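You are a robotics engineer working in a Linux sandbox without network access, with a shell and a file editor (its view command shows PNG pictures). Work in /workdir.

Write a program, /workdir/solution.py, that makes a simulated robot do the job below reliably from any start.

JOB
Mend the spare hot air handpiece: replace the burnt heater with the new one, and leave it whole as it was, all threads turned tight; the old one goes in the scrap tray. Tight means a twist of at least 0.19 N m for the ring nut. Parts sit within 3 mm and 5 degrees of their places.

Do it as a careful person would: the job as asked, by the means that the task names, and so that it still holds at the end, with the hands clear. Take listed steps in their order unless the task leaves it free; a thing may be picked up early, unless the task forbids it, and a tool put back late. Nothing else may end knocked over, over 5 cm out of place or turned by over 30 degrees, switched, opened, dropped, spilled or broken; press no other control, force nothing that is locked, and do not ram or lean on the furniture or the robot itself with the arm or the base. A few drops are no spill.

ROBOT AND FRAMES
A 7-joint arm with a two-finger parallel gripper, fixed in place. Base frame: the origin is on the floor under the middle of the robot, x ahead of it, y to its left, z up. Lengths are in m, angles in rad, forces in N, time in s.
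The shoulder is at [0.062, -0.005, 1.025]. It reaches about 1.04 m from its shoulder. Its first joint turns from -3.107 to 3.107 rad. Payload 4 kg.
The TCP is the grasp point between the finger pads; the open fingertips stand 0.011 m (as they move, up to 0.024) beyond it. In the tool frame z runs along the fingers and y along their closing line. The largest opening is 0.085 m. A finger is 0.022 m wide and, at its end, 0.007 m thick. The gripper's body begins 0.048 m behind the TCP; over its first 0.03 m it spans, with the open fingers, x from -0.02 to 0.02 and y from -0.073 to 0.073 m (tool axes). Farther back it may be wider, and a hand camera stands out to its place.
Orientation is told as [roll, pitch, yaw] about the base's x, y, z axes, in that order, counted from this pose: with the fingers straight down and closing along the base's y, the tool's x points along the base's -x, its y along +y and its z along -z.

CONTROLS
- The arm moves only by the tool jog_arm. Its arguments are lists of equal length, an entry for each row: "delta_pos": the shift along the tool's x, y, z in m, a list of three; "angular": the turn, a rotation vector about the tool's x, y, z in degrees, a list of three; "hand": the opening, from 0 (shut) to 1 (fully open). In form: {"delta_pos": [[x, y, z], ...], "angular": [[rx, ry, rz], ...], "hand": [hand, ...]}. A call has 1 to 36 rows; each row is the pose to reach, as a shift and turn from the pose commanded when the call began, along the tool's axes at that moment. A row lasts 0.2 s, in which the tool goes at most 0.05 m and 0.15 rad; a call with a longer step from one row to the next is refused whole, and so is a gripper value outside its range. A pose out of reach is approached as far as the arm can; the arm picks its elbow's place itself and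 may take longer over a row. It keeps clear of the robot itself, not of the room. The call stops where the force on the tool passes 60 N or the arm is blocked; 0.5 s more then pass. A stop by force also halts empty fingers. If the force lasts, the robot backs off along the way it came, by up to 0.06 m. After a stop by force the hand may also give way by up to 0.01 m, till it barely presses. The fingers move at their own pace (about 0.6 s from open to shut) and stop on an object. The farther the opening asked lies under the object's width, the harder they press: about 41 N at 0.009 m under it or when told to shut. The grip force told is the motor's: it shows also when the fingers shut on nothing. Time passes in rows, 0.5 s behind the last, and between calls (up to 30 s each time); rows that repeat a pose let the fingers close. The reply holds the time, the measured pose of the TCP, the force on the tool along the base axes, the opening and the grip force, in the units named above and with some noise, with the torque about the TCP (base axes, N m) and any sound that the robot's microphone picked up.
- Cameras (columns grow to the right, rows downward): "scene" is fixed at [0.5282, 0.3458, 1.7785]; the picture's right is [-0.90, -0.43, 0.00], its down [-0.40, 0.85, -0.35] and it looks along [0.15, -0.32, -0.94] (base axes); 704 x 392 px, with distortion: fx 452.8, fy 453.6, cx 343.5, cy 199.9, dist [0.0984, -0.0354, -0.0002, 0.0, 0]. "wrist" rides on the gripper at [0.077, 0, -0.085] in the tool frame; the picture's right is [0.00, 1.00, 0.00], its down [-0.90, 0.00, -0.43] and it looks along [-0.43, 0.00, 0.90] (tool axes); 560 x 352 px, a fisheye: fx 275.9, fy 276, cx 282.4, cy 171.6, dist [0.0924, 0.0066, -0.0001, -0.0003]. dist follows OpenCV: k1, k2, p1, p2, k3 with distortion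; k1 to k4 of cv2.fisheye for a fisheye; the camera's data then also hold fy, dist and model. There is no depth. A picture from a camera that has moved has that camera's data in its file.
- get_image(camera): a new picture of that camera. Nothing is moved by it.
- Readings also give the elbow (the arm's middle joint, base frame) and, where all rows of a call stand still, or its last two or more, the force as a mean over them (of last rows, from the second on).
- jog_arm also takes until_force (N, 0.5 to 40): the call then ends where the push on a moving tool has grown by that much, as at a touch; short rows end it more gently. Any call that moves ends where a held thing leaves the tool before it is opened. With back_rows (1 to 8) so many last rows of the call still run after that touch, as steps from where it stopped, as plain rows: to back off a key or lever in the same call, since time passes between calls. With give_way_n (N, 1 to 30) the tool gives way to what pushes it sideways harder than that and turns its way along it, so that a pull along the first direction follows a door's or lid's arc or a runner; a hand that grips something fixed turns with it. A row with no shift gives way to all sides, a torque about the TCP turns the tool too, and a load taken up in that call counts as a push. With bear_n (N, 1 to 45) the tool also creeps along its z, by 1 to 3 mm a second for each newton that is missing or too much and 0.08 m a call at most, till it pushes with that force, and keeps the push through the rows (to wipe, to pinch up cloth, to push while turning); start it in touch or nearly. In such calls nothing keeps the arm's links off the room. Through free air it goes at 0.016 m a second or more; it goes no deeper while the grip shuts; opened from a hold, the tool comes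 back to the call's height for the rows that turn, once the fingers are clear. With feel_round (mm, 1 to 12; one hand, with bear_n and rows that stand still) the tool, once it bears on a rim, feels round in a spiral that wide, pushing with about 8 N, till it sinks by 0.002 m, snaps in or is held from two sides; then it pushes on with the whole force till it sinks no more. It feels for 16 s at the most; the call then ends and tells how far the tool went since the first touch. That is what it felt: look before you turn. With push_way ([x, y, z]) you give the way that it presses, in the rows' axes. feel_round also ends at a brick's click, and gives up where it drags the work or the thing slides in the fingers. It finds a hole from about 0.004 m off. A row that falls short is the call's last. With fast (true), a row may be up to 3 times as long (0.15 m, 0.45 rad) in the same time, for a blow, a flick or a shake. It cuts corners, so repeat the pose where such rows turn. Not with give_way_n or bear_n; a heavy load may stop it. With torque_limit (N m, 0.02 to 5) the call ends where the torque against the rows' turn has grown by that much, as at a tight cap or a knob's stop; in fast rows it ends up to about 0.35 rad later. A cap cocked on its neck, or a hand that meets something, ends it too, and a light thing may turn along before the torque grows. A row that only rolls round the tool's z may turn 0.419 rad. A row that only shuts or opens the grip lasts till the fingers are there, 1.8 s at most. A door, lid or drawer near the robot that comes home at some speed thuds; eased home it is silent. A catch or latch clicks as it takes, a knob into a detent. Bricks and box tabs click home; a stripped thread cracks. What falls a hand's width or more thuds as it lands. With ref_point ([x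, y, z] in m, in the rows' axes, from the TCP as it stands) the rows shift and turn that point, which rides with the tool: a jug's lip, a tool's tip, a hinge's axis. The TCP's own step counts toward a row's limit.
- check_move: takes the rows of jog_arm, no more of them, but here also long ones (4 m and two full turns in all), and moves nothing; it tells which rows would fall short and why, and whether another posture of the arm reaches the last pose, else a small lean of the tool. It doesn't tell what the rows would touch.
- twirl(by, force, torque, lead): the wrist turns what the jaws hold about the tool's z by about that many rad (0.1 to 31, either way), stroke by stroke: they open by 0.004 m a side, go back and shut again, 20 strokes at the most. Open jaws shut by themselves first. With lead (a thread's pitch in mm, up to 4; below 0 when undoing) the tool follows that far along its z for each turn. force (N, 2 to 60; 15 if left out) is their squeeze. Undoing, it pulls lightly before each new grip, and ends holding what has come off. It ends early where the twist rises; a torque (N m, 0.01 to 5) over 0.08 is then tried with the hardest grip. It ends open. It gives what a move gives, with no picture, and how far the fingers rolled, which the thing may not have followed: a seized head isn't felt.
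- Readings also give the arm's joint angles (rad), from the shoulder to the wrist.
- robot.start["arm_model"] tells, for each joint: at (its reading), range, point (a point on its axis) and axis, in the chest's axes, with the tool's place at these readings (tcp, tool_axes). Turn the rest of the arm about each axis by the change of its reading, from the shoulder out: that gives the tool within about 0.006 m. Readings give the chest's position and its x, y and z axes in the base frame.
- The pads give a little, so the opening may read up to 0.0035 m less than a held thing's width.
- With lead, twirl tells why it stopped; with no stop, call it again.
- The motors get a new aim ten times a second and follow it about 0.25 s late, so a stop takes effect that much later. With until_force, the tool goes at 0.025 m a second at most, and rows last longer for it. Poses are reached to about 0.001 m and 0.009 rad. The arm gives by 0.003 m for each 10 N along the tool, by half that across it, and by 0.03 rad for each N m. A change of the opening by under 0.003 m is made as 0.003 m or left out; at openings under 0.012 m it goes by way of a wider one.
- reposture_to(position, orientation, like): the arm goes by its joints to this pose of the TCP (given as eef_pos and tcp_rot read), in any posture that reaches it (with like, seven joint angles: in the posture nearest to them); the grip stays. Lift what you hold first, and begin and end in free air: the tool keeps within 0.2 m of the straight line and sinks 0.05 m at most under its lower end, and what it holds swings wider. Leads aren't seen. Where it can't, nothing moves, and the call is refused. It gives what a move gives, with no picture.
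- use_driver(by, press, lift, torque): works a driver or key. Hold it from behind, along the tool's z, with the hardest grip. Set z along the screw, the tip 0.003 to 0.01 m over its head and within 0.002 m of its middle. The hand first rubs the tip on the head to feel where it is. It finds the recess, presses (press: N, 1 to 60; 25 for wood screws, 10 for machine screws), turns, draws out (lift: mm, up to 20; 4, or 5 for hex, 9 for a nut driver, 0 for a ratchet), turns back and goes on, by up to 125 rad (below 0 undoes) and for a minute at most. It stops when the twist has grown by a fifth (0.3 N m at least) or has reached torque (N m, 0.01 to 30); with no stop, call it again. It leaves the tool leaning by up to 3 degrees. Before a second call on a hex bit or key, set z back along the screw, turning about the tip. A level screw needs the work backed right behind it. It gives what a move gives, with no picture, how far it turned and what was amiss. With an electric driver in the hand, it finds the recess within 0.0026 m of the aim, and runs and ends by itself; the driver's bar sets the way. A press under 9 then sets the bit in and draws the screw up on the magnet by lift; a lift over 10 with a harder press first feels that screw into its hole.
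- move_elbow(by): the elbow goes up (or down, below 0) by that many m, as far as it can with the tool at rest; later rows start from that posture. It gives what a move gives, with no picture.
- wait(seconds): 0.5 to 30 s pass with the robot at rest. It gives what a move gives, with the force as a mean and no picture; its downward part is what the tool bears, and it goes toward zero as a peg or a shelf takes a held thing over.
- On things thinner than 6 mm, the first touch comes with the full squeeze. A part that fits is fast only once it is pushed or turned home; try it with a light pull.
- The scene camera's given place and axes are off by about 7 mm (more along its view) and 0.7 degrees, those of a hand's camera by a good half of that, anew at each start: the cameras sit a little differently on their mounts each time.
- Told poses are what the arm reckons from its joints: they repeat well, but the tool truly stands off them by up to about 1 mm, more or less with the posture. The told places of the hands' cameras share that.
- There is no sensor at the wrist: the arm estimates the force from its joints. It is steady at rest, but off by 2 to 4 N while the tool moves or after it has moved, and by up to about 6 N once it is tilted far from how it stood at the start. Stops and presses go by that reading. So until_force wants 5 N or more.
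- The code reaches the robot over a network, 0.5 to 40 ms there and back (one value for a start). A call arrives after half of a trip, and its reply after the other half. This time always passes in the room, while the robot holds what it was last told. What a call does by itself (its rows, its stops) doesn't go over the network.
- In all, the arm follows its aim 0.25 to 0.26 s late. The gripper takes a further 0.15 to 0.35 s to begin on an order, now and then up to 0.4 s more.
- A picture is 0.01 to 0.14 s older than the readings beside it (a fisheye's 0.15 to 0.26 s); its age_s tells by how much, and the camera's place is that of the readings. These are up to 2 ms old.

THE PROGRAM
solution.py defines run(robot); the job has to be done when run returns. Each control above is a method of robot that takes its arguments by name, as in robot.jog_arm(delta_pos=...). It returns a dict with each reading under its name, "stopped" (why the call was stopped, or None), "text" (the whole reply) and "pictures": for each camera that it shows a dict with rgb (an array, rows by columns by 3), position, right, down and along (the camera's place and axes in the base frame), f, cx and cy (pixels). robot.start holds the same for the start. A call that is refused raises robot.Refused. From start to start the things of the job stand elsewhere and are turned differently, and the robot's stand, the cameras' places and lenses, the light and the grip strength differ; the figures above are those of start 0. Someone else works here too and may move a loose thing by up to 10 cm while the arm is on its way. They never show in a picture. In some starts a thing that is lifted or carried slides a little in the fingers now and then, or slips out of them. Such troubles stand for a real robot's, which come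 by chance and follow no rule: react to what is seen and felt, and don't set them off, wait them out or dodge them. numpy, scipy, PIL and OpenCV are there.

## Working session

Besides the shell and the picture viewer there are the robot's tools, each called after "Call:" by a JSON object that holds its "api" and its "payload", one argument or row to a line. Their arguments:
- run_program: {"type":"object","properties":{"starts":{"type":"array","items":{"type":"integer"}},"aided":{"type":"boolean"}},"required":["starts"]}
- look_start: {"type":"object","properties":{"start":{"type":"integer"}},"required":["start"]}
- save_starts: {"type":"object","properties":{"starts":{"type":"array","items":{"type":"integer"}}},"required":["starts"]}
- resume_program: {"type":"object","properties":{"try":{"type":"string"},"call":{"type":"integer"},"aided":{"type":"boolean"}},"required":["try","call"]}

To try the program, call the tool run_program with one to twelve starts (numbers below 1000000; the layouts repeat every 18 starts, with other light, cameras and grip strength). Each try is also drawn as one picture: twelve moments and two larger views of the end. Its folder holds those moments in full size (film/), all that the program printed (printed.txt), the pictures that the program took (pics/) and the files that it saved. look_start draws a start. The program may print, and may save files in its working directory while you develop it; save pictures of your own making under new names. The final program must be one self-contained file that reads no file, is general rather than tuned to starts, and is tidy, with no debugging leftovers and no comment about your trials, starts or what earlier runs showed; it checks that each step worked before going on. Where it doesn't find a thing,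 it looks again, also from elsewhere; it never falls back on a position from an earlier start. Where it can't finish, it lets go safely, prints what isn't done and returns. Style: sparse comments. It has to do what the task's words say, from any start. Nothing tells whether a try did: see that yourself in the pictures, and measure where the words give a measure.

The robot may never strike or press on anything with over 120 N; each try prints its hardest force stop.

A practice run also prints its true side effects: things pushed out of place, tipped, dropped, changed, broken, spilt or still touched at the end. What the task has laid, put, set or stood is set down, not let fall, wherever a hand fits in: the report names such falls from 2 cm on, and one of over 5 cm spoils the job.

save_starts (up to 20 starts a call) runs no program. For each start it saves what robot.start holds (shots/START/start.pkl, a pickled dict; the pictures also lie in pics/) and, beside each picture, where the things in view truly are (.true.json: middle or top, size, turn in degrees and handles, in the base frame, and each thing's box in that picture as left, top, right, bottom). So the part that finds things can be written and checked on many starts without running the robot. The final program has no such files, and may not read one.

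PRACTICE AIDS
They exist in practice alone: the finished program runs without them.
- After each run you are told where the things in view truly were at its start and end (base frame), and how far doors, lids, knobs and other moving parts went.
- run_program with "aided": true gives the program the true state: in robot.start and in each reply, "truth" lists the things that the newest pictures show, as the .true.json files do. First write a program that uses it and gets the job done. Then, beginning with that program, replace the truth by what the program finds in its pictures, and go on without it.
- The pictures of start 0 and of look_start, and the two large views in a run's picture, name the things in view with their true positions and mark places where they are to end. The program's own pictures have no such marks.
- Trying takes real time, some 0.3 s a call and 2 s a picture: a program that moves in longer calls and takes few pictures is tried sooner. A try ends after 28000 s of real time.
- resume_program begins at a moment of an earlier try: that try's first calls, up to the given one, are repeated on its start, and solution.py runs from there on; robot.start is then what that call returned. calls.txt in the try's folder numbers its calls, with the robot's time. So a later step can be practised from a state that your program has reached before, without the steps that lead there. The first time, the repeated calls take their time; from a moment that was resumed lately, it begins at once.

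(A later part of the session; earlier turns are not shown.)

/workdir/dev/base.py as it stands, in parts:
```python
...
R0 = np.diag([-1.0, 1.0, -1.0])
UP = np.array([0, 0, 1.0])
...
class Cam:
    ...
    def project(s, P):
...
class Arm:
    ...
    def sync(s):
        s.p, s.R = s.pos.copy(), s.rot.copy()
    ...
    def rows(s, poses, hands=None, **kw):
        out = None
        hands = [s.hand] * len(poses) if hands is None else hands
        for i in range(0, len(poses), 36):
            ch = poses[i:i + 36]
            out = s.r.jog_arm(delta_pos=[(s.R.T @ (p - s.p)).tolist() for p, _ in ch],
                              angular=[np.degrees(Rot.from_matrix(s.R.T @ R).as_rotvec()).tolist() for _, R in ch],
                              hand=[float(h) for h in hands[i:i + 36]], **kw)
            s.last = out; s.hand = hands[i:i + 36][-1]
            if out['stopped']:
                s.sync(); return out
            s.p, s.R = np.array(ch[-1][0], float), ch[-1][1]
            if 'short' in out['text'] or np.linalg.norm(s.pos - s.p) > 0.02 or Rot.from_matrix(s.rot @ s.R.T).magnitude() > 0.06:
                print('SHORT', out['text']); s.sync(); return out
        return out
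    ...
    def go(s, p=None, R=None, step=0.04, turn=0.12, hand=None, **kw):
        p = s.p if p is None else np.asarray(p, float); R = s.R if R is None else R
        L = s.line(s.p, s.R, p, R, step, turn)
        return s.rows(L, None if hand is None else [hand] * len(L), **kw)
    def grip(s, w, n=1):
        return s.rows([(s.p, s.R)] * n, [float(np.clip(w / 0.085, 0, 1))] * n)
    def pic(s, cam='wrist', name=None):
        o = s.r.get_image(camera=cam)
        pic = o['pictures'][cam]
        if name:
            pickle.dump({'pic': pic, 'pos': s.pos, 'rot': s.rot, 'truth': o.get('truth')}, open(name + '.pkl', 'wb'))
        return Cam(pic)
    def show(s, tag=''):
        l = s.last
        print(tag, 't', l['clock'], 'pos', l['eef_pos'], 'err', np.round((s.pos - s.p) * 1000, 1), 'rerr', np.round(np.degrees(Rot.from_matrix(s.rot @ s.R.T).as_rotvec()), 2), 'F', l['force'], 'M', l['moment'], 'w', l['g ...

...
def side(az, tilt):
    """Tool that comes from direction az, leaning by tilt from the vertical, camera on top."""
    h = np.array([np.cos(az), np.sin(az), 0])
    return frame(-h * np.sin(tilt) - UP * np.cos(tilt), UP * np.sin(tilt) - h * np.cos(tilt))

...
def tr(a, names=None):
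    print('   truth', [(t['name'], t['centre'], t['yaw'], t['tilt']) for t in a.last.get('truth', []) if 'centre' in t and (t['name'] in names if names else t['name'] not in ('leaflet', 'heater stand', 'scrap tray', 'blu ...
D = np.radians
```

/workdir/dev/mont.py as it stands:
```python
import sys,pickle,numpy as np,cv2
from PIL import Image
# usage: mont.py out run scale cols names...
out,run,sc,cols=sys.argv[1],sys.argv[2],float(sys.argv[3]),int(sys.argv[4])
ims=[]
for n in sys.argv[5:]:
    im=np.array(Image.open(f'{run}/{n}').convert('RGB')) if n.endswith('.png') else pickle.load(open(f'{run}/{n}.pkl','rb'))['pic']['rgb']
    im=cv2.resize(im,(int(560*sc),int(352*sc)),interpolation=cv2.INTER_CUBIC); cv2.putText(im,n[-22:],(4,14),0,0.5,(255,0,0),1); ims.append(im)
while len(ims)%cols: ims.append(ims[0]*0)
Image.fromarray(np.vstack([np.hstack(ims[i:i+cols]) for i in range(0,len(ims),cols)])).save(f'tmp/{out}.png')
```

```bash
cd /workdir; tail -1 runs/011_start2/calls.txt; python3 - <<'EOF'
s=open('dev/base.py').read()
s=s.replace("""            if out['stopped']:""","""            for x in out['text'].split('\\n'):
                if x.startswith('heard'): print('   !!', out['clock'], x)
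            if out['stopped']:""")
open('dev/base.py','w').write(s)
EOF
cat > dev/e2.py <<'EOF'
def run(robot):
    a = Arm(robot)
    H = np.array([0.6294, -0.0570, 0.0])
    def at(z, al, back=0.004, th=65, H=H):
        R = side(D(al), D(th)); return H + UP * z - R[:, 2] * back, R
    z = 0.855
    a.go(*at(0.88, 210, 0.07)); a.go(*at(z, 210, 0.06)); a.go(*at(z, 210), step=0.02)
    for s in range(11):
        a.grip(0.0)
        a.rows([at(z - 0.002 - 0.0005 * (210 - x) / 90, x) for x in np.linspace(210, 120, 14)[1:]], torque_limit=0.4); z -= 0.0005
        a.show(f'turned{s}')
        if a.last['stopped']: break
        a.pic(); a.go(); tr(a, ['ring nut', 'steel barrel'])
        a.grip(0.06)
        a.rows([at(z, x) for x in np.linspace(120, 210, 14)[1:]])
EOF
cat dev/base.py dev/e2.py > solution.py
```

```text
432 512.8 s jog_arm
```

Call:
{"api": "resume_program", "payload": {
  "try": "runs/011_start2",
  "call": 432,
  "aided": true
}}

```text
start 2: the program ran to its end; ended at 577 s after 35 calls; force stops 0; side effects: hw nut is still touched; picture: runs/012_start2/film.png
truly, at the start (base frame, m): steel barrel middle [0.63, -0.057, 0.896], turned -135.0 degrees; heat guard middle [0.63, -0.057, 0.879], turned -135.0 degrees; new heater middle [0.667, 0.019, 0.749], turned 49.0 degrees; ring nut middle [0.63, -0.057, 0.849], turned -135.0 degrees; air nozzle middle [0.63, -0.057, 0.953], turned -135.0 degrees; scrap top [0.659, 0.164, 0.744], turned -118.0 degrees
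truly, at the end (base frame, m): steel barrel middle [0.63, -0.057, 0.896], turned -157.0 degrees; heat guard middle [0.63, -0.057, 0.882], turned 17.0 degrees; new heater middle [0.667, 0.019, 0.749], turned 49.0 degrees; ring nut middle [0.63, -0.057, 0.852], turned 18.0 degrees; air nozzle middle [0.63, -0.057, 0.953], turned -157.0 degrees; scrap top [0.659, 0.164, 0.744], turned -118.0 degrees; heater stand middle [0.786, 0.07, 0.748], turned -135.0 degrees; leaflet middle [0.816, -0.202, 0.873], turned -126.0 degrees; scrap tray middle [0.659, 0.164, 0.755], turned -118.0 degrees
turned0 t 525.6 pos [0.6275, -0.0532, 0.8554] err [-0.1  0.7  1.2] rerr [-0.28  0.09 -0.09] F [-1.2, 5.0, 0.3] M [-0.16, 0.15, 0.06] w 0.0424 27.1 None []
   truth [('steel barrel', [0.63, -0.057, 0.896], -157.0, 0), ('ring nut', [0.63, -0.057, 0.854], 113.0, 0)]
turned1 t 535.6 pos [0.6274, -0.0532, 0.8549] err [-0.2  0.7  1.2] rerr [-0.14  0.06 -0.28] F [-5.1, 4.0, 4.7] M [-0.11, 0.15, 0.14] w 0.0424 26.3 None []
   truth [('steel barrel', [0.63, -0.057, 0.896], -157.0, 0), ('ring nut', [0.63, -0.057, 0.854], 22.0, 0)]
turned2 t 546.3 pos [0.6272, -0.053, 0.8546] err [-0.4  0.9  1.4] rerr [-0.28  0.09  0.03] F [-0.6, 1.9, 1.0] M [-0.26, 0.27, -0.02] w 0.0419 26.4 None []
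   truth [('steel barrel', [0.63, -0.057, 0.896], -157.0, 0), ('ring nut', [0.63, -0.057, 0.853], -69.0, 0)]
turned3 t 556.4 pos [0.6275, -0.0537, 0.8539] err [-0.1  0.2  1.2] rerr [-0.26  0.16 -0.14] F [-3.7, 3.8, 1.3] M [-0.15, 0.03, 0.05] w 0.0419 26.2 None []
   truth [('steel barrel', [0.63, -0.057, 0.896], -157.0, 0), ('ring nut', [0.63, -0.057, 0.853], -160.0, 0)]
turned4 t 566.4 pos [0.6275, -0.0531, 0.854] err [-0.1  0.8  1.8] rerr [-0.36 -0.13 -0.06] F [-3.2, 1.9, 7.0] M [0.07, 0.24, 0.05] w 0.0416 26.6 None []
   truth [('steel barrel', [0.63, -0.057, 0.896], -157.0, 0), ('ring nut', [0.63, -0.057, 0.852], 108.0, 0)]
turned5 t 577.3 pos [0.6276, -0.0534, 0.8526] err [0. 0. 0.] rerr [0. 0. 0.] F [-2.6, -0.3, 0.0] M [0.09, -0.2, 0.37] w 0.0416 27.3 stopped in row 13: the torque grew by the amount asked; the commanded pose is now the measured one ['stopped in row 13: the torque grew by the amount asked; the commanded pose is now the measured one']
```

```bash
cd /workdir; tail -1 runs/012_start2/calls.txt; cat > dev/e2.py <<'EOF'
def run(robot):
    a = Arm(robot)
    H = np.array([0.6294, -0.0570, 0.0])
    def at(z, al, back=0.004, th=65, H=H):
        R = side(D(al), D(th)); return H + UP * z - R[:, 2] * back, R
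    z = 0.852
    for s in range(7):
        a.grip(0.06); a.sync()
        a.rows([at(z, x) for x in np.linspace(120, 210, 14)[1:]])
        a.go(); e = a.pos - a.p; a.go(a.p - e); a.p = a.p + e
        a.grip(0.0); M = [a.last['moment'][2]]; E = [0]
        st = 15 if s < 5 else 5
        for x in np.arange(210 - st, 119, -st):
            a.rows([at(z - 0.0005 * (210 - y) / 90, y) for y in np.linspace(x + st, x, 4)[1:]])
            M.append(a.last['moment'][2]); E.append(round(float(np.degrees(Rot.from_matrix(a.rot @ a.R.T).as_rotvec()[2])), 2))
            if M[-1] > 0.6: break
        z -= 0.0005
        print(s, 'M', M); print('  E', E)
        a.pic(); a.go(); tr(a, ['ring nut', 'steel barrel'])
        if M[-1] > 0.6: break
    for k in range(4): a.go(); a.show()
EOF
cat dev/base.py dev/e2.py > solution.py
```

```text
467 577.3 s jog_arm
```

Call:
{"api": "resume_program", "payload": {
  "try": "runs/012_start2",
  "call": 467,
  "aided": true
}}

```text
start 2: the program ran to its end; ended at 689 s after 93 calls; force stops 0; side effects: hw nut is still touched; picture: runs/013_start2/film.png
truly, at the start (base frame, m): steel barrel middle [0.63, -0.057, 0.896], turned -135.0 degrees; heat guard middle [0.63, -0.057, 0.879], turned -135.0 degrees; new heater middle [0.667, 0.019, 0.749], turned 49.0 degrees; ring nut middle [0.63, -0.057, 0.849], turned -135.0 degrees; air nozzle middle [0.63, -0.057, 0.953], turned -135.0 degrees; scrap top [0.659, 0.164, 0.744], turned -118.0 degrees
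truly, at the end (base frame, m): steel barrel middle [0.63, -0.057, 0.896], turned -157.0 degrees; heat guard middle [0.63, -0.057, 0.879], turned -157.0 degrees; new heater middle [0.667, 0.019, 0.749], turned 49.0 degrees; ring nut middle [0.63, -0.057, 0.849], turned -156.0 degrees; air nozzle middle [0.63, -0.057, 0.953], turned -157.0 degrees; scrap top [0.659, 0.164, 0.744], turned -118.0 degrees; heater stand middle [0.786, 0.07, 0.748], turned -135.0 degrees; leaflet middle [0.816, -0.202, 0.873], turned -126.0 degrees; scrap tray middle [0.659, 0.164, 0.755], turned -118.0 degrees
0 M [0.19, 0.21, 0.11, 0.02, -0.12, -0.02, -0.06]
  E [0, -0.08, 0.14, 0.12, -0.23, -0.02, 0.02]
   truth [('steel barrel', [0.63, -0.057, 0.896], -157.0, 0), ('ring nut', [0.63, -0.057, 0.851], -74.0, 0)]
1 M [0.22, -0.1, -0.11, -0.12, -0.09, -0.01, -0.15]
  E [0, 0.68, 0.28, 0.71, 0.57, 0.57, 0.36]
   truth [('steel barrel', [0.63, -0.057, 0.896], -157.0, 0), ('ring nut', [0.63, -0.057, 0.851], -164.0, 0)]
2 M [-0.17, 0.24, 0.13, 0.15, 0.13, 0.04, 0.17]
  E [0, 0.09, 0.01, -0.17, 0.0, -0.3, -0.3]
   truth [('steel barrel', [0.63, -0.057, 0.896], -157.0, 0), ('ring nut', [0.63, -0.057, 0.85], 105.0, 0)]
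3 M [0.07, 0.14, 0.17, 0.3, 0.01, 0.33, 0.34]
  E [0, 0.28, 0.27, 0.15, 0.03, 0.25, 0.08]
   truth [('steel barrel', [0.63, -0.057, 0.896], -157.0, 0), ('ring nut', [0.63, -0.057, 0.85], 15.0, 0)]
4 M [-0.06, 0.0, 0.02, 0.22, 0.14, 0.12, 0.25]
  E [0, 0.17, 0.16, -0.07, -0.08, -0.31, -0.02]
   truth [('steel barrel', [0.63, -0.057, 0.896], -157.0, 0), ('ring nut', [0.63, -0.057, 0.849], -75.0, 0)]
5 M [-0.03, 0.01, 0.02, 0.02, 0.07, -0.08, -0.14, -0.11, -0.09, -0.09, -0.03, 0.09, 0.02, 0.21, 0.25, 0.39, 0.4, 0.79]
  E [0, 0.04, 0.11, -0.22, -0.2, 0.12, 0.12, 0.15, 0.05, -0.05, 0.09, 0.1, 0.23, 0.48, 0.57, 0.76, 0.58, 1.5]
   truth [('steel barrel', [0.63, -0.057, 0.896], -157.0, 0), ('ring nut', [0.63, -0.057, 0.849], -156.0, 0)]
 t 687.0 pos [0.6274, -0.0537, 0.8499] err [ 0.1  0.3 -0.8] rerr [0.39 0.28 0.99] F [0.5, 2.9, -3.3] M [0.24, 0.27, 0.34] w 0.0416 26.5 None ['mean force: [0.74, 2.67, -4.35]']
 t 687.7 pos [0.6274, -0.0537, 0.8499] err [ 0.1  0.3 -0.8] rerr [0.37 0.32 0.83] F [0.4, 3.1, -3.2] M [0.23, 0.23, 0.31] w 0.0416 27.2 None ['mean force: [1.06, 3.44, -4.02]']
 t 688.5 pos [0.6275, -0.0537, 0.8499] err [ 0.2  0.3 -0.8] rerr [0.37 0.32 0.83] F [1.3, 3.5, -4.9] M [0.07, 0.33, 0.78] w 0.0416 26.8 None ['mean force: [1.09, 3.56, -3.74]']
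 t 689.1 pos [0.6275, -0.0537, 0.8499] err [ 0.2  0.3 -0.8] rerr [0.35 0.34 0.72] F [-0.3, 2.8, -3.4] M [0.2, 0.13, 0.41] w 0.0416 26.6 None ['mean force: [0.76, 3.29, -3.93]']
```

```bash
cd /workdir; tail -1 runs/013_start2/calls.txt; cat > dev/e2.py <<'EOF'
def run(robot):
    a = Arm(robot)
    H = np.array([0.6294, -0.0570, 0.0])
    def at(z, al, back=0.004, th=65, H=H):
        R = side(D(al), D(th)); return H + UP * z - R[:, 2] * back, R
    z = 0.849; al = 125
    for w in (0.042, 0.040, 0.038, 0.0):
        a.grip(0.06); a.go(); a.sync()
        a.rows([at(z, x) for x in np.linspace(al, 170, 8)[1:]])
        a.go(); e = a.pos - a.p; a.go(a.p - e); a.p = a.p + e
        a.grip(0.046); a.grip(w); a.go(); M = [a.last['moment'][2]]; E = [0]; a.show()
        st = 2
        for x in np.arange(170 - st, 149, -st):
            a.rows([at(z, x)] * 2); al = x
            M.append(a.last['moment'][2]); E.append(round(float(np.degrees(Rot.from_matrix(a.rot @ a.R.T).as_rotvec()[2])), 2))
        print(w, 'M', M); print('  E', E)
        a.pic(); a.go(); tr(a, ['ring nut', 'steel barrel'])
    a.grip(0.06); a.go(a.p - a.R[:, 2] * 0.06)
EOF
cat dev/base.py dev/e2.py > solution.py
```

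```text
560 689.1 s jog_arm
```

Call:
{"api": "resume_program", "payload": {
  "try": "runs/013_start2",
  "call": 560,
  "aided": true
}}

```text
start 2: the program ran to its end; ended at 773 s after 82 calls; force stops 0; side effects: none; picture: runs/014_start2/film.png
truly, at the start (base frame, m): steel barrel middle [0.63, -0.057, 0.896], turned -135.0 degrees; heat guard middle [0.63, -0.057, 0.879], turned -135.0 degrees; new heater middle [0.667, 0.019, 0.749], turned 49.0 degrees; ring nut middle [0.63, -0.057, 0.849], turned -135.0 degrees; air nozzle middle [0.63, -0.057, 0.953], turned -135.0 degrees; scrap top [0.659, 0.164, 0.744], turned -118.0 degrees
truly, at the end (base frame, m): steel barrel middle [0.63, -0.057, 0.896], turned -157.0 degrees; heat guard middle [0.63, -0.057, 0.879], turned -158.0 degrees; new heater middle [0.667, 0.019, 0.749], turned 49.0 degrees; ring nut middle [0.63, -0.057, 0.849], turned -156.0 degrees; air nozzle middle [0.63, -0.057, 0.953], turned -157.0 degrees; scrap top [0.659, 0.164, 0.744], turned -118.0 degrees; scrap tray middle [0.659, 0.164, 0.755], turned -118.0 degrees; heater stand middle [0.786, 0.07, 0.748], turned -135.0 degrees; leaflet middle [0.816, -0.202, 0.873], turned -126.0 degrees
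 t 698.9 pos [0.6259, -0.0563, 0.8503] err [ 0.1  0.1 -0.4] rerr [-0.13 -0.47  0.18] F [1.3, 0.9, 1.0] M [0.21, 0.2, 0.1] w 0.0429 0.2 None ['mean force: [1.06, 0.69, 0.97]']
0.042 M [0.1, 0.01, -0.02, 0.02, 0.12, 0.18, 0.2, 0.16, 0.25, 0.12, 0.15]
  E [0, 0.17, 0.1, 0.2, 0.09, 0.08, 0.19, -0.04, 0.18, -0.11, 0.17]
   truth [('steel barrel', [0.63, -0.057, 0.896], -157.0, 0), ('ring nut', [0.63, -0.057, 0.849], -156.0, 0)]
 t 719.0 pos [0.6264, -0.0559, 0.8506] err [ 0.6  0.5 -0.1] rerr [ 0.1   0.3  -0.07] F [2.3, 1.5, 0.1] M [0.33, 0.17, 0.05] w 0.0424 15.6 None ['mean force: [2.23, 1.55, 0.06]']
0.04 M [0.05, 0.42, 0.51, 0.3, 0.31, 0.14, 0.25, 0.94, 0.71, 0.78, 0.83]
  E [0, 0.51, 0.5, -0.03, 0.37, 0.19, 0.52, 1.54, 0.95, 1.27, 0.84]
   truth [('steel barrel', [0.63, -0.057, 0.896], -157.0, 0), ('ring nut', [0.63, -0.057, 0.849], -156.0, 0)]
 t 740.2 pos [0.6259, -0.0562, 0.851] err [0.1 0.2 0.3] rerr [-0.08  0.1   0.08] F [-0.3, 2.7, 1.1] M [0.39, 0.3, -0.06] w 0.0424 16.4 None ['mean force: [-0.46, 2.77, 1.11]']
0.038 M [-0.06, 0.36, 0.27, 0.17, 0.16, 0.16, 0.36, 0.41, 0.47, 0.58, 0.48]
  E [0, 0.75, 0.69, 0.62, 0.62, 0.55, 0.82, 1.26, 1.07, 1.09, 1.14]
   truth [('steel barrel', [0.63, -0.057, 0.896], -157.0, 0), ('ring nut', [0.63, -0.057, 0.849], -156.0, 0)]
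 t 759.1 pos [0.6258, -0.0561, 0.8509] err [-0.   0.3  0.2] rerr [-0.25 -0.16  0.22] F [-0.3, 0.0, 0.6] M [0.17, 0.05, 0.05] w 0.0424 26.5 None ['mean force: [-0.32, -0.05, 0.63]']
0.0 M [0.05, 0.72, 0.53, 0.62, 0.48, 0.55, 0.61, 0.78, 0.79, 0.91, 0.8]
  E [0, 1.41, 1.56, 0.87, 1.09, 1.16, 1.43, 1.7, 1.8, 1.79, 1.77]
   truth [('steel barrel', [0.63, -0.057, 0.896], -157.0, 0), ('ring nut', [0.63, -0.057, 0.849], -156.0, 0)]
```

Call:
{"api": "save_starts", "payload": {
  "starts": [18,19,20,21,22,23,24,25,26,27,28,29,30,31,32,33,34,35]
}}

```text
shots/18: start.pkl, pics/000_scene.true.json, pics/000_wrist.true.json
shots/19: start.pkl, pics/000_scene.true.json, pics/000_wrist.true.json
shots/20: start.pkl, pics/000_scene.true.json, pics/000_wrist.true.json
shots/21: start.pkl, pics/000_scene.true.json, pics/000_wrist.true.json
shots/22: start.pkl, pics/000_scene.true.json, pics/000_wrist.true.json
shots/23: start.pkl, pics/000_scene.true.json, pics/000_wrist.true.json
shots/24: start.pkl, pics/000_scene.true.json, pics/000_wrist.true.json
shots/25: start.pkl, pics/000_scene.true.json, pics/000_wrist.true.json
shots/26: start.pkl, pics/000_scene.true.json, pics/000_wrist.true.json
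shots/27: start.pkl, pics/000_scene.true.json, pics/000_wrist.true.json
shots/28: start.pkl, pics/000_scene.true.json, pics/000_wrist.true.json
shots/29: start.pkl, pics/000_scene.true.json, pics/000_wrist.true.json
shots/30: start.pkl, pics/000_scene.true.json, pics/000_wrist.true.json
shots/31: start.pkl, pics/000_scene.true.json, pics/000_wrist.true.json
shots/32: start.pkl, pics/000_scene.true.json, pics/000_wrist.true.json
shots/33: start.pkl, pics/000_scene.true.json, pics/000_wrist.true.json
shots/34: start.pkl, pics/000_scene.true.json, pics/000_wrist.true.json
shots/35: start.pkl, pics/000_scene.true.json, pics/000_wrist.true.json
```

```bash
cd /workdir; cat > dev/col.py <<'EOF'
import sys,json; sys.path.insert(0,'dev')
from base import *
def lc(rgb):
    f=np.log(cv2.GaussianBlur(rgb.astype('f4'),(0,0),0.8)+8)
    return np.dstack([f[...,1]-f[...,0],f[...,1]-f[...,2],f.mean(2)])
for i in list(range(0,36,2)):
    s=pickle.load(open(f'shots/{i}/start.pkl','rb')); T={t['name']:t for t in json.load(open(f'shots/{i}/pics/000_scene.true.json'))['things']}
    c=Cam(s['pictures']['scene']); L=lc(c.rgb)
    H=np.array(T['ring nut']['centre']); H[2]=0.75
    def patch(p,r):
        u,v=c.project(p).astype(int); return L[max(v-r,0):v+r,max(u-r,0):u+r].reshape(-1,3)
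    g=L[...,0]+L[...,1]*0.5
    P=patch(H,60); tab=np.median(P[P[:,0]>np.median(P[:,0])-0.05],0)
    P=patch(H,25); o=np.median(P[P[:,0]<-0.3],0)
    y=np.median(patch(np.array(T['scrap']['top']),12),0)
    w=np.median(patch(np.array([0.2,0.3,0]),30),0)
    print(i,T['new heater']['centre'],'tab',tab.round(2),'orange',(o-tab).round(2),'yellow',(y-tab).round(2), 'wrist tab',np.percentile(lc(s['pictures']['wrist']['rgb'])[...,0],[50,95]).round(2))
EOF
python3 dev/col.py 2>/dev/null; python3 dev/mont.py a runs/008_start2/film 1.25 2 $(ls runs/008_start2/film | sed -n '3p;6p;7p;11p')
```

```text
0 [0.831, 0.002, 0.749] tab [0.15 0.18 4.99] orange [-0.73  0.28 -0.4 ] yellow [-0.32  0.65  0.06] wrist tab [-0.03  0.17]
2 [0.667, 0.019, 0.749] tab [0.14 0.22 4.85] orange [-0.73  0.32 -0.44] yellow [-0.32  0.81 -0.02] wrist tab [-0.05  0.14]
4 [0.521, -0.024, 0.749] tab [0.19 0.16 5.1 ] orange [-0.7   0.25 -0.39] yellow [-0.31  0.69  0.04] wrist tab [-0.04  0.16]
6 [0.498, -0.03, 0.749] tab [0.15 0.17 4.98] orange [-0.73  0.28 -0.39] yellow [-0.33  0.75  0.04] wrist tab [-0.07  0.13]
8 [0.595, -0.125, 0.755] tab [0.21 0.15 4.94] orange [-0.79  0.37 -0.5 ] yellow [-0.35  0.85 -0.04] wrist tab [0.02 0.23]
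10 [0.863, -0.02, 0.749] tab [0.16 0.18 5.05] orange [-0.72  0.28 -0.41] yellow [-0.31  0.65  0.  ] wrist tab [-0.04  0.15]
12 [0.542, 0.184, 0.749] tab [0.13 0.18 5.  ] orange [-0.66  0.18 -0.31] yellow [-0.31  0.72  0.01] wrist tab [-0.05  0.15]
14 [0.411, -0.561, 0.749] tab [0.22 0.17 4.95] orange [-0.74  0.27 -0.43] yellow [-0.34  0.73  0.01] wrist tab [0.  0.2]
16 [0.783, 0.209, 0.749] tab [0.12 0.19 4.76] orange [-0.71  0.24 -0.37] yellow [-0.3   0.58  0.12] wrist tab [-0.08  0.12]
18 [0.831, 0.002, 0.749] tab [0.18 0.17 4.93] orange [-0.71  0.25 -0.47] yellow [-0.33  0.76  0.01] wrist tab [-0.01  0.19]
20 [0.667, 0.019, 0.749] tab [0.17 0.13 4.9 ] orange [-0.7   0.21 -0.36] yellow [-0.33  0.78 -0.03] wrist tab [-0.03  0.17]
22 [0.521, -0.024, 0.749] tab [0.2  0.15 5.03] orange [-0.73  0.31 -0.39] yellow [-0.32  0.85 -0.01] wrist tab [0.03 0.22]
24 [0.498, -0.03, 0.749] tab [0.15 0.23 4.85] orange [-0.72  0.22 -0.33] yellow [-0.33  0.65  0.14] wrist tab [-0.02  0.19]
26 [0.595, -0.125, 0.755] tab [0.13 0.23 5.02] orange [-0.72  0.27 -0.39] yellow [-0.32  0.73 -0.01] wrist tab [-0.04  0.14]
28 [0.863, -0.02, 0.749] tab [0.2  0.17 4.91] orange [-0.77  0.37 -0.49] yellow [-0.33  0.71  0.02] wrist tab [-0.03  0.16]
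30 [0.542, 0.184, 0.749] tab [0.22 0.17 5.07] orange [-0.69  0.18 -0.3 ] yellow [-0.33  0.62  0.1 ] wrist tab [-0.02  0.19]
32 [0.411, -0.561, 0.749] tab [0.18 0.16 5.04] orange [-0.66  0.18 -0.34] yellow [-0.32  0.77 -0.08] wrist tab [-0.    0.19]
34 [0.783, 0.209, 0.749] tab [0.15 0.17 5.11] orange [-0.7   0.26 -0.42] yellow [-0.29  0.58  0.06] wrist tab [-0.07  0.13]
```

View /workdir/tmp/a.png

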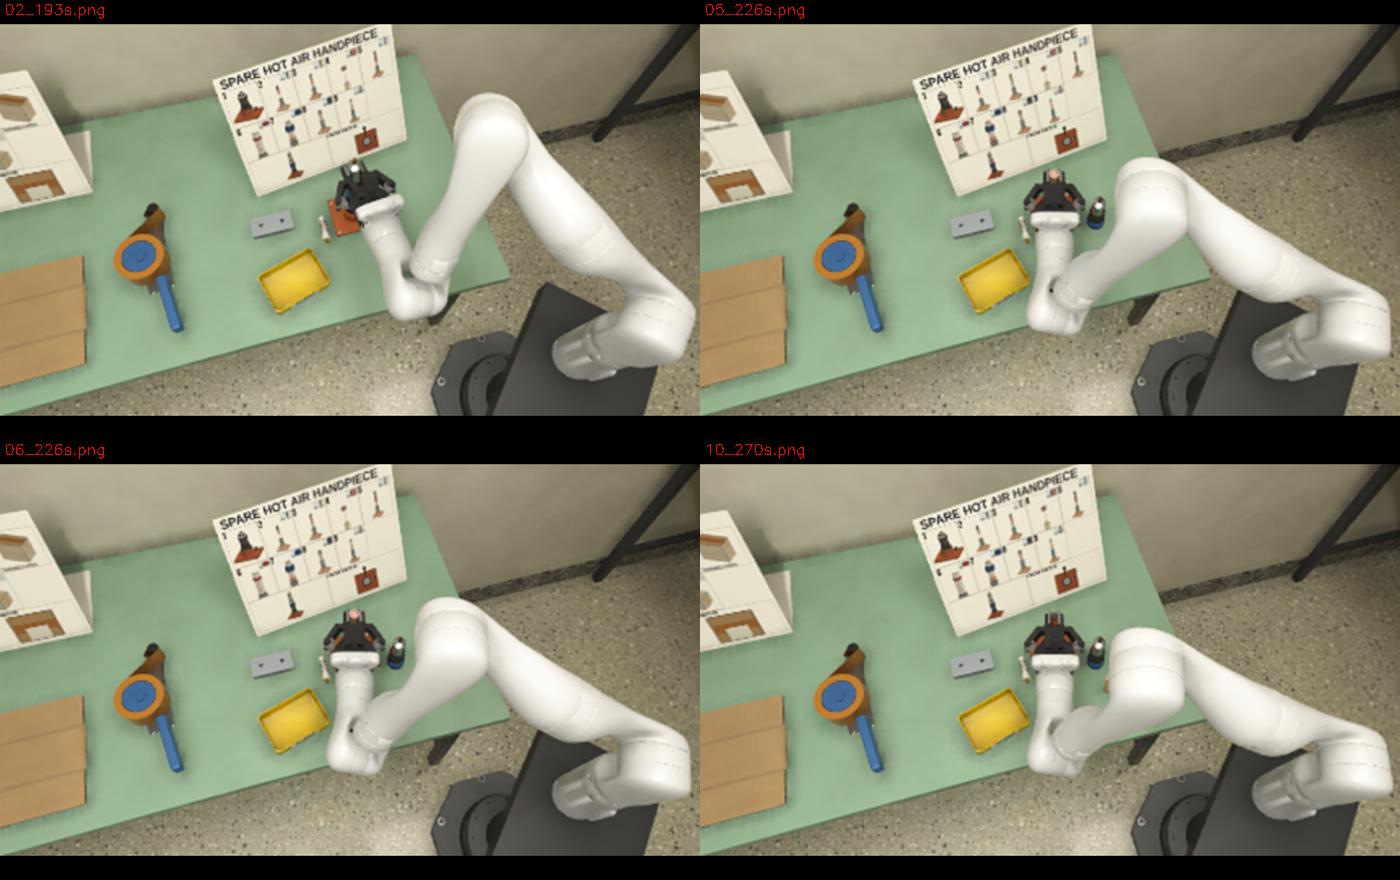

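```bash
cd /workdir; mkdir -p src; cat > src/a_geom.py <<'EOF'
"""Replace the heater of the hot air handpiece.

The ring nut is undone from the side. The barrel is lifted off with the parts that ride on it, then the sleeve
with its air guide; both stand on the bench while the heaters are swapped, and go back in the reverse order.
"""
import cv2
import numpy as np
from scipy import ndimage
from scipy.optimize import least_squares
from scipy.spatial.transform import Rotation

rad = np.radians
UP = np.array([0.0, 0.0, 1.0])
BENCH = 0.74
FULL_OPEN = 0.085

# Heights on the handpiece.
NUT_Z, BARREL_Z, SLEEVE_Z, PIN_Z, SOCKET_Z = 0.849, 0.845, 0.858, 0.846, 0.855
HEATER_TOP, GUIDE_TOP, NOZZLE_TOP = 0.914, 0.930, 0.970
PITCH = 0.002

SHOULDER = np.array([0.06, 0.0, 1.025])
UPPER_ARM, FOREARM, HAND = 0.4208, 0.3144, 0.3095
TOOL_DOWN = np.diag([-1.0, 1.0, -1.0])
LENS = np.array([0.077, 0.0, -0.085])
LENS_TILT = rad(25.5)


class Failure(Exception):
    pass


def unit(v):
    return np.asarray(v, float) / np.linalg.norm(v)


def turn(vector):
    return Rotation.from_rotvec(vector).as_matrix()


def rotvec(matrix):
    return Rotation.from_matrix(matrix).as_rotvec()


def heading(angle):
    return np.array([np.cos(angle), np.sin(angle), 0.0])


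def bearing(v):
    return np.arctan2(v[1], v[0])


def wrap(angle):
    return (angle + np.pi) % (2 * np.pi) - np.pi


def level(point, z):
    return np.array([point[0], point[1], z])


def apart(a, b):
    return float(np.hypot(a[0] - b[0], a[1] - b[1]))


def side(azimuth, tilt):
    """Tool axes for a hand that comes from `azimuth`, leaning by `tilt` from the vertical, camera on top."""
    h = heading(azimuth)
    z, x = -h * np.sin(tilt) - UP * np.cos(tilt), UP * np.sin(tilt) - h * np.cos(tilt)
    return np.column_stack([x, np.cross(z, x), z])


def looking_at(target, azimuth, tilt, distance):
    """Tool pose that has `target` in the middle of the hand camera's picture."""
    R = side(azimuth, tilt)
    return target - R @ (LENS + distance * np.array([-np.sin(LENS_TILT), 0, np.cos(LENS_TILT)])), R


def between(a, b, step=0.04, swing=0.12):
    (p0, R0), (p1, R1) = a, b
    w = rotvec(R1 @ R0.T)
    n = int(max(1, np.ceil(np.linalg.norm(p1 - p0) / step), np.ceil(np.linalg.norm(w) / swing)))
    return [(p0 + (p1 - p0) * k / n, turn(w * k / n) @ R0) for k in range(1, n + 1)]


def joints(p, R, flip):
    """Joint angles with the elbow up and the sixth joint of sign `flip`; None if out of reach."""
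    w = p - HAND * R[:, 2] - SHOULDER
    c = (w @ w - UPPER_ARM ** 2 - FOREARM ** 2) / (2 * UPPER_ARM * FOREARM)
    if abs(c) > 1:
        return None
    q1, q4 = bearing(w), np.arccos(c)
    q2 = np.arctan2(np.hypot(w[0], w[1]), w[2]) - np.arctan2(FOREARM * np.sin(q4), UPPER_ARM + FOREARM * c)
    c1, s1, c2, s2 = np.cos(q1), np.sin(q1), np.cos(q2 + q4), np.sin(q2 + q4)
    M = np.array([[c1 * c2, s1 * c2, -s2], [-s1, c1, 0], [c1 * s2, s1 * s2, c2]]) @ R * [-1, -1, 1]
    return np.array([q1, q2, 0, q4, -np.arctan2(flip * M[1, 2], flip * M[0, 2]),
                     flip * np.arccos(np.clip(M[2, 2], -1, 1)), -np.arctan2(flip * M[2, 1], -flip * M[2, 0])])


def leeway(poses, flip):
    """The least angle left to a joint limit or a singular posture along these poses."""
    least, before = 1.0, None
    for p, R in poses:
        q = joints(p, R, flip)
        if q is None or (before is not None and np.abs(q - before).max() > 2):
            return -1.0
        least = min(least, 2.15 - q[1], q[3] - 0.3, 2.51 - q[3], 2.95 - abs(q[4]), 2.0 - abs(q[5]),
                    abs(q[5]) - 0.25, 2.9 - abs(q[6]))
        before = q
    return least
EOF
cat > src/b_view.py <<'EOF'


# ---------------------------------------------------------------- pictures

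class View:
    """A picture with its camera. A hand camera's view also has the tool's pose."""

    def __init__(self, picture, tool=None):
        self.rgb, self.tool = picture['rgb'], tool
        u, _, vt = np.linalg.svd(np.column_stack([picture['right'], picture['down'], picture['along']]))
        self.told = np.array(picture['position'], float), u @ vt
        self.p, self.R = self.told
        self.focal = np.array([picture['f'], picture['fy']])
        self.middle = np.array([picture['cx'], picture['cy']])
        self.dist, self.fisheye = np.array(picture['dist'], float), picture['model'] == 'fisheye'
        self.soft = cv2.GaussianBlur(self.rgb.astype(np.float32), (0, 0), 0.7)
        log = np.log(self.soft + 8)
        tint = np.dstack([log[..., 1] - log[..., 0], log[..., 1] - log[..., 2], log.mean(axis=2)])
        green = tint[(tint[..., 0] > 0.05) & (tint[..., 0] < 0.35) & (tint[..., 1] > 0.04) & (tint[..., 2] > 4)]
        if len(green) > 500:
            green = green[green[:, 0] > np.percentile(green[:, 0], 90) - 0.06]
            self.tint = tint - np.median(green, axis=0).astype(np.float32)
        else:
            self.tint = tint - np.float32([0.17, 0.17, 5.0])

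    def remount(self, error):
        """Correct the told place of the camera by a shift and a turn in the tool's axes."""
        T = self.tool[1]
        self.p, self.R = self.told[0] + T @ error[:3], turn(T @ error[3:]) @ self.told[1]
        return self

    def project(self, points):
        Q = (points - self.p) @ self.R
        d, r = self.dist, np.hypot(Q[..., 0], Q[..., 1]) + 1e-12
        if self.fisheye:
            t = np.arctan2(r, Q[..., 2])
            s = np.minimum(t * t, 2)
            bent = t * (1 + s * (d[0] + s * (d[1] + s * (d[2] + s * d[3]))))
        else:
            t = r / np.maximum(Q[..., 2], 1e-3)
            s = np.minimum(t * t, 1.2)
            bent = t * (1 + s * (d[0] + s * (d[1] + s * d[4])))
        return Q[..., :2] * (bent / r)[..., None] * self.focal + self.middle

    def inside(self, uv, border=2):
        h, w = self.rgb.shape[:2]
        return (uv[..., 0] > border) & (uv[..., 0] < w - 1 - border) & (uv[..., 1] > border) & (uv[..., 1] < h - 1 - border)

    def colour(self, name):
        """How well each pixel has the named colour, 0 to 1. Tints are counted from the bench's."""
        a, b, light = self.tint[..., 0], self.tint[..., 1], self.tint[..., 2]
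        over = {
            'bench': lambda: [(0.08 - abs(a)) / 0.02, (0.11 - abs(b)) / 0.03, (light + 1.1) / 0.2],
            'orange': lambda: [(-0.42 - a) / 0.1, (-0.62 * a - b) / 0.1],
            'yellow': lambda: [(b - 0.36) / 0.1, (a + 0.47) / 0.05, (light + 0.9) / 0.2],
            'white': lambda: [(-0.07 - a) / 0.03, (a + 0.3) / 0.05, (0.14 - b) / 0.05, (b + 0.16) / 0.04,
                              (light + 0.12) / 0.25],
            'gold': lambda: [(b - 0.22) / 0.15, (-0.14 - a) / 0.08],
            'blue': lambda: [(-0.36 - b) / 0.1, (a - 0.03) / 0.08],
            'pink': lambda: [(-0.24 - a) / 0.05, (-0.04 - b) / 0.05, (light + 0.3) / 0.2],
            'tan': lambda: [(-0.17 - a) / 0.05, (a + 0.42) / 0.05, (b - 0.08) / 0.06, (0.5 - b) / 0.08],
        }[name]()
        return np.clip(0.5 + 0.5 * np.min(over, axis=0), 0, 1).astype(np.float32)


def sample(image, uv):
    """The image's values at pixel places of any shape; 0 outside it."""
    flat = uv.reshape(-1, 2).astype(np.float32)
    rows = np.resize(flat, (-(-len(flat) // 1024), 1024, 2))
    values = cv2.remap(image, rows, None, cv2.INTER_LINEAR).reshape((-1,) + image.shape[2:])
    return values[:len(flat)].reshape(uv.shape[:-1] + image.shape[2:])


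class Grid:
    """Level cells round a point of the bench."""

    def __init__(self, middle, half, cell):
        self.cell, self.n = cell, 2 * int(half / cell) + 1
        self.corner = np.asarray(middle[:2], float) - cell * (self.n // 2)
        self.xy = self.corner + cell * np.stack(np.mgrid[:self.n, :self.n], axis=-1)

    def points(self, z):
        return np.dstack([self.xy, np.full((self.n, self.n), z)])

    def index(self, points):
        ij = np.clip(np.rint((np.asarray(points)[..., :2] - self.corner) / self.cell).astype(int), 0, self.n - 1)
        return ij[..., 0], ij[..., 1]

    def plan(self, view, colour, z):
        return sample(view.colour(colour), view.project(self.points(z)))

    def box(self, length, width, angle, half):
        n = int(half / self.cell)
        x, y = np.mgrid[-n:n + 1, -n:n + 1] * self.cell
        u, v = x * np.cos(angle) + y * np.sin(angle), y * np.cos(angle) - x * np.sin(angle)
        return np.clip(0.5 + np.minimum(length / 2 - abs(u), width / 2 - abs(v)) / self.cell, 0, 1).astype(np.float32)

    def find_box(self, plan, length, width, rim, angles):
        """Score, middle and angle of the rectangle that is best filled and best clear round about."""
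        best, half = (-1.0, None, 0.0), np.hypot(length, width) / 2 + 1.5 * rim
        for angle in angles:
            inner = self.box(length, width, angle, half)
            band = self.box(length + 2 * rim, width + 2 * rim, angle, half) - inner
            score = cv2.filter2D(plan, -1, inner / inner.sum() - band / band.sum(), borderType=cv2.BORDER_CONSTANT)
            at = np.unravel_index(np.argmax(score), score.shape)
            if score[at] > best[0]:
                best = (float(score[at]), level(self.xy[at], BENCH), angle)
        return best


PLATE, PLATE_Z = 0.11, 0.75
TRAY = (0.14, 0.10)


def find_plate(views, grid):
    plan = np.max([grid.plan(v, 'orange', PLATE_Z) for v in views], axis=0)
    score, middle, angle = grid.find_box(plan, PLATE, PLATE, 0.015, rad(np.arange(0, 90, 3)))
    return (middle, angle) if score > 0.35 else None


def find_tray(views, grid):
    plan = np.max([grid.plan(v, 'yellow', BENCH + 0.022) for v in views], axis=0)
    score, middle, angle = grid.find_box(plan, *TRAY, 0.015, rad(np.arange(0, 180, 4)))
    return (middle, angle) if score > 0.5 else None


def spot_heater(view, grid, allowed):
    """Score, middle and direction (either way round) of the white rod that shows best."""
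    plan = grid.plan(view, 'white', BENCH + 0.009)
    best = (-1.0, None, 0.0)
    for angle in rad(np.arange(0, 180, 10)):
        inner = grid.box(0.056, 0.013, angle, 0.055)
        band = grid.box(0.09, 0.04, angle, 0.055) - grid.box(0.072, 0.024, angle, 0.055)
        score = cv2.filter2D(plan, -1, inner / inner.sum() - 2 * band / band.sum(), borderType=cv2.BORDER_CONSTANT)
        score[~allowed] = -1
        at = np.unravel_index(np.argmax(score), score.shape)
        if score[at] > best[0]:
            best = (float(score[at]), level(grid.xy[at], BENCH + 0.009), angle)
    return best
EOF
cat > src/c_map.py <<'EOF'


# ---------------------------------------------------------------- room to move

def tool_points(opening):
    """Points on the outside of the fingers, and of the rest of the hand and wrist, in the tool's axes."""
    y, tip = opening / 2, finger_tip(opening)
    fingers = [(x, s * (y + t), z) for s in (-1, 1) for x in (-0.011, 0, 0.011)
               for z, thick in ((tip, 0.007), (tip - 0.012, 0.008), (tip - 0.025, 0.012), (tip - 0.04, 0.02))
               for t in (0, thick)]
    wide = min(0.073, y + 0.04)
    body = [(x, s, z) for x in (-0.02, 0.02) for s in np.linspace(-wide, wide, 7) for z in (-0.05, -0.065, -0.08)]
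    body += [(0.047 * np.cos(a), 0.047 * np.sin(a), z)
             for a in rad(np.arange(0, 360, 36)) for z in np.arange(-0.10, -0.37, -0.026)]
    body += [(x, s, z) for x in (0.055, 0.078, 0.1) for s in (-0.022, 0, 0.022) for z in (-0.075, -0.115)]
    body += [(0.085, s, z) for s in (-0.047, 0, 0.047) for z in (-0.145, -0.19)]
    return np.array(fingers), np.array(body)


def finger_tip(opening):
    """How far the fingertips stand beyond the TCP."""
    return 0.024 - 0.013 * (opening / FULL_OPEN) ** 2.5


class Bench:
    """Heights over the bench, made from where the pictures show its bare top."""

    def __init__(self, middle):
        self.grid = Grid(middle, 0.62, 0.004)
        self.bare = np.zeros((self.grid.n,) * 2, bool)
        self.plate = np.zeros_like(self.bare)
        self.posts = {}

    def add(self, view):
        self.bare |= self.grid.plan(view, 'bench', BENCH) > 0.7
        self.plate |= self.grid.plan(view, 'orange', PLATE_Z) > 0.7

    def update(self):
        cell = self.grid.cell
        labels, _ = ndimage.label(ndimage.binary_opening(self.bare, iterations=2))
        top = labels == 1 + np.argmax(np.bincount(labels.ravel())[1:])
        hull = cv2.convexHull(self.grid.xy[top].astype(np.float32))
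        hull = cv2.approxPolyDP(hull, 0.006, True)[:, 0].astype(float)
        self.from_edge = np.full(top.shape, 1.0)
        floor = np.zeros_like(top)
        for a, b in zip(hull, np.roll(hull, 1, axis=0)):
            inward = unit([b[1] - a[1], a[0] - b[0]])
            inward *= np.sign((hull.mean(axis=0) - a) @ inward)
            depth = (self.grid.xy - a) @ inward
            self.from_edge = np.minimum(self.from_edge, depth)
            if a @ inward > 0:
                floor |= depth < 0.015
        self.taken = ndimage.binary_opening(~self.bare & ~floor)
        # Small things are low; anything large may rise as steeply as the leaflet.
        labels, _ = ndimage.label(ndimage.binary_opening(self.taken, iterations=3))
        thick = ndimage.distance_transform_edt(labels > 0) * cell
        large = np.isin(labels, np.unique(labels[thick > 0.085]))
        self.height = BENCH + np.where(large, np.minimum(0.03 + 1.9 * thick, 0.27), 0.035 * self.taken)
        self.refresh()

    def post(self, name, at=None, radius=0.0, top=0.0):
        """Note, or with no place forget, an upright thing."""
        self.posts.pop(name, None)
        if at is not None:
            self.posts[name] = (np.array(at[:2]), radius, top)
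        self.refresh()

    def refresh(self):
        height = self.height.copy()
        for at, radius, top in self.posts.values():
            near = np.linalg.norm(self.grid.xy - at, axis=-1) < radius
            height[near] = np.maximum(height[near], top)
        self.fine = height
        self.coarse = ndimage.grey_dilation(height, footprint=np.hypot(*np.mgrid[-3:4, -3:4]) <= 3)

    def room(self):
        """Each cell's distance from the nearest thing."""
        return ndimage.distance_transform_edt(self.fine < BENCH + 0.001) * self.grid.cell

    def clearance(self, poses, opening, fingers=True, load=None):
        """The least height of the hand, and of the points `load` that it carries, over what is under it."""
        tips, body = tool_points(opening)
        if load is not None:
            body = np.vstack([body, load])
        least = 1.0
        for p, R in poses:
            P = body @ R.T + p
            least = min(least, (P[:, 2] - self.coarse[self.grid.index(P)]).min() - 0.006)
            if fingers:
                P = tips @ R.T + p
                least = min(least, (P[:, 2] - self.fine[self.grid.index(P)]).min())
        return least
EOF
cat > dev/t_scene.py <<'EOF'
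import json,pickle,time
exec(''.join(open(f'src/{n}.py').read() for n in ('a_geom','b_view','c_map')))
from PIL import Image
ims=[]
for i in range(36):
    s=pickle.load(open(f'shots/{i}/start.pkl','rb')); T={t['name']:t for t in json.load(open(f'shots/{i}/pics/000_scene.true.json'))['things']}
    t0=time.time()
    v=View(s['pictures']['scene']); g=Grid([0.5,0],0.75,0.005)
    pl=find_plate([v],g); tr=find_tray([v],g)
    b=Bench(pl[0]); b.add(v); b.update()
    g2=Grid(pl[0],0.4,0.002)
    sc,m,an=spot_heater(v,g2,b.from_edge[b.grid.index(g2.xy)]>0.02)
    print(i,round(apart(pl[0],T['ring nut']['centre'])*1000),round(np.degrees(pl[1])),tr and round(apart(tr[0],T['scrap']['top'])*1000),round(sc,2),round(apart(m,T['new heater']['centre'])*1000),round(time.time()-t0,1),end=' | ')
    im=np.clip((b.height-BENCH)*900+(b.height>BENCH)*60+b.bare*-0+ (~b.bare)*30,0,255).astype('u1'); ims.append(im[::-1,::-1])
Image.fromarray(np.vstack([np.hstack(ims[k*5:k*5+5]) for k in range(3)])).save('tmp/a.png')
EOF
python3 dev/t_scene.py
```

```text
0 18 45 12 0.88 16 0.8 | 1 9 45 8 0.84 7 0.7 | 2 16 45 19 0.84 23 0.7 | 3 15 45 12 0.92 13 0.7 | 4 23 87 18 0.91 21 0.7 | 5 11 45 13 0.95 8 0.8 | 6 14 48 9 0.87 14 0.7 | 7 3 48 5 0.87 15 0.8 | 8 15 48 14 0.56 42 0.8 | 9 5 42 3 0.84 9 0.8 | 10 18 45 13 0.93 12 0.7 | 11 7 45 2 0.94 12 0.6 | 12 11 45 9 0.88 9 0.6 | 13 16 48 13 0.82 15 0.6 | 14 11 3 8 0.92 13 0.7 | 15 13 45 16 0.89 20 0.7 | 16 13 45 13 0.94 20 0.6 | 17 15 45 19 0.95 21 0.7 | 18 22 45 15 0.86 18 0.7 | 19 13 45 14 0.88 16 0.7 | 20 17 45 16 0.89 22 0.7 | 21 19 42 19 0.94 13 0.7 | 22 14 3 16 0.92 16 0.7 | 23 15 48 4 0.79 25 0.8 | 24 5 45 6 0.88 7 0.8 | 25 30 45 30 0.93 33 0.8 | 26 14 48 17 0.76 20 0.7 | 27 10 45 8 0.87 10 0.7 | 28 20 48 11 0.84 14 0.7 | 29 8 45 10 0.93 5 0.7 | 30 11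 45 8 0.89 14 0.7 | 31 5 45 4 0.9 6 0.8 | 32 20 3 20 0.93 22 0.7 | 33 19 48 16 0.9 13 0.7 | 34 9 51 6 0.94 5 0.7 | 35 10 45 7 0.91 9 0.7 | 
```

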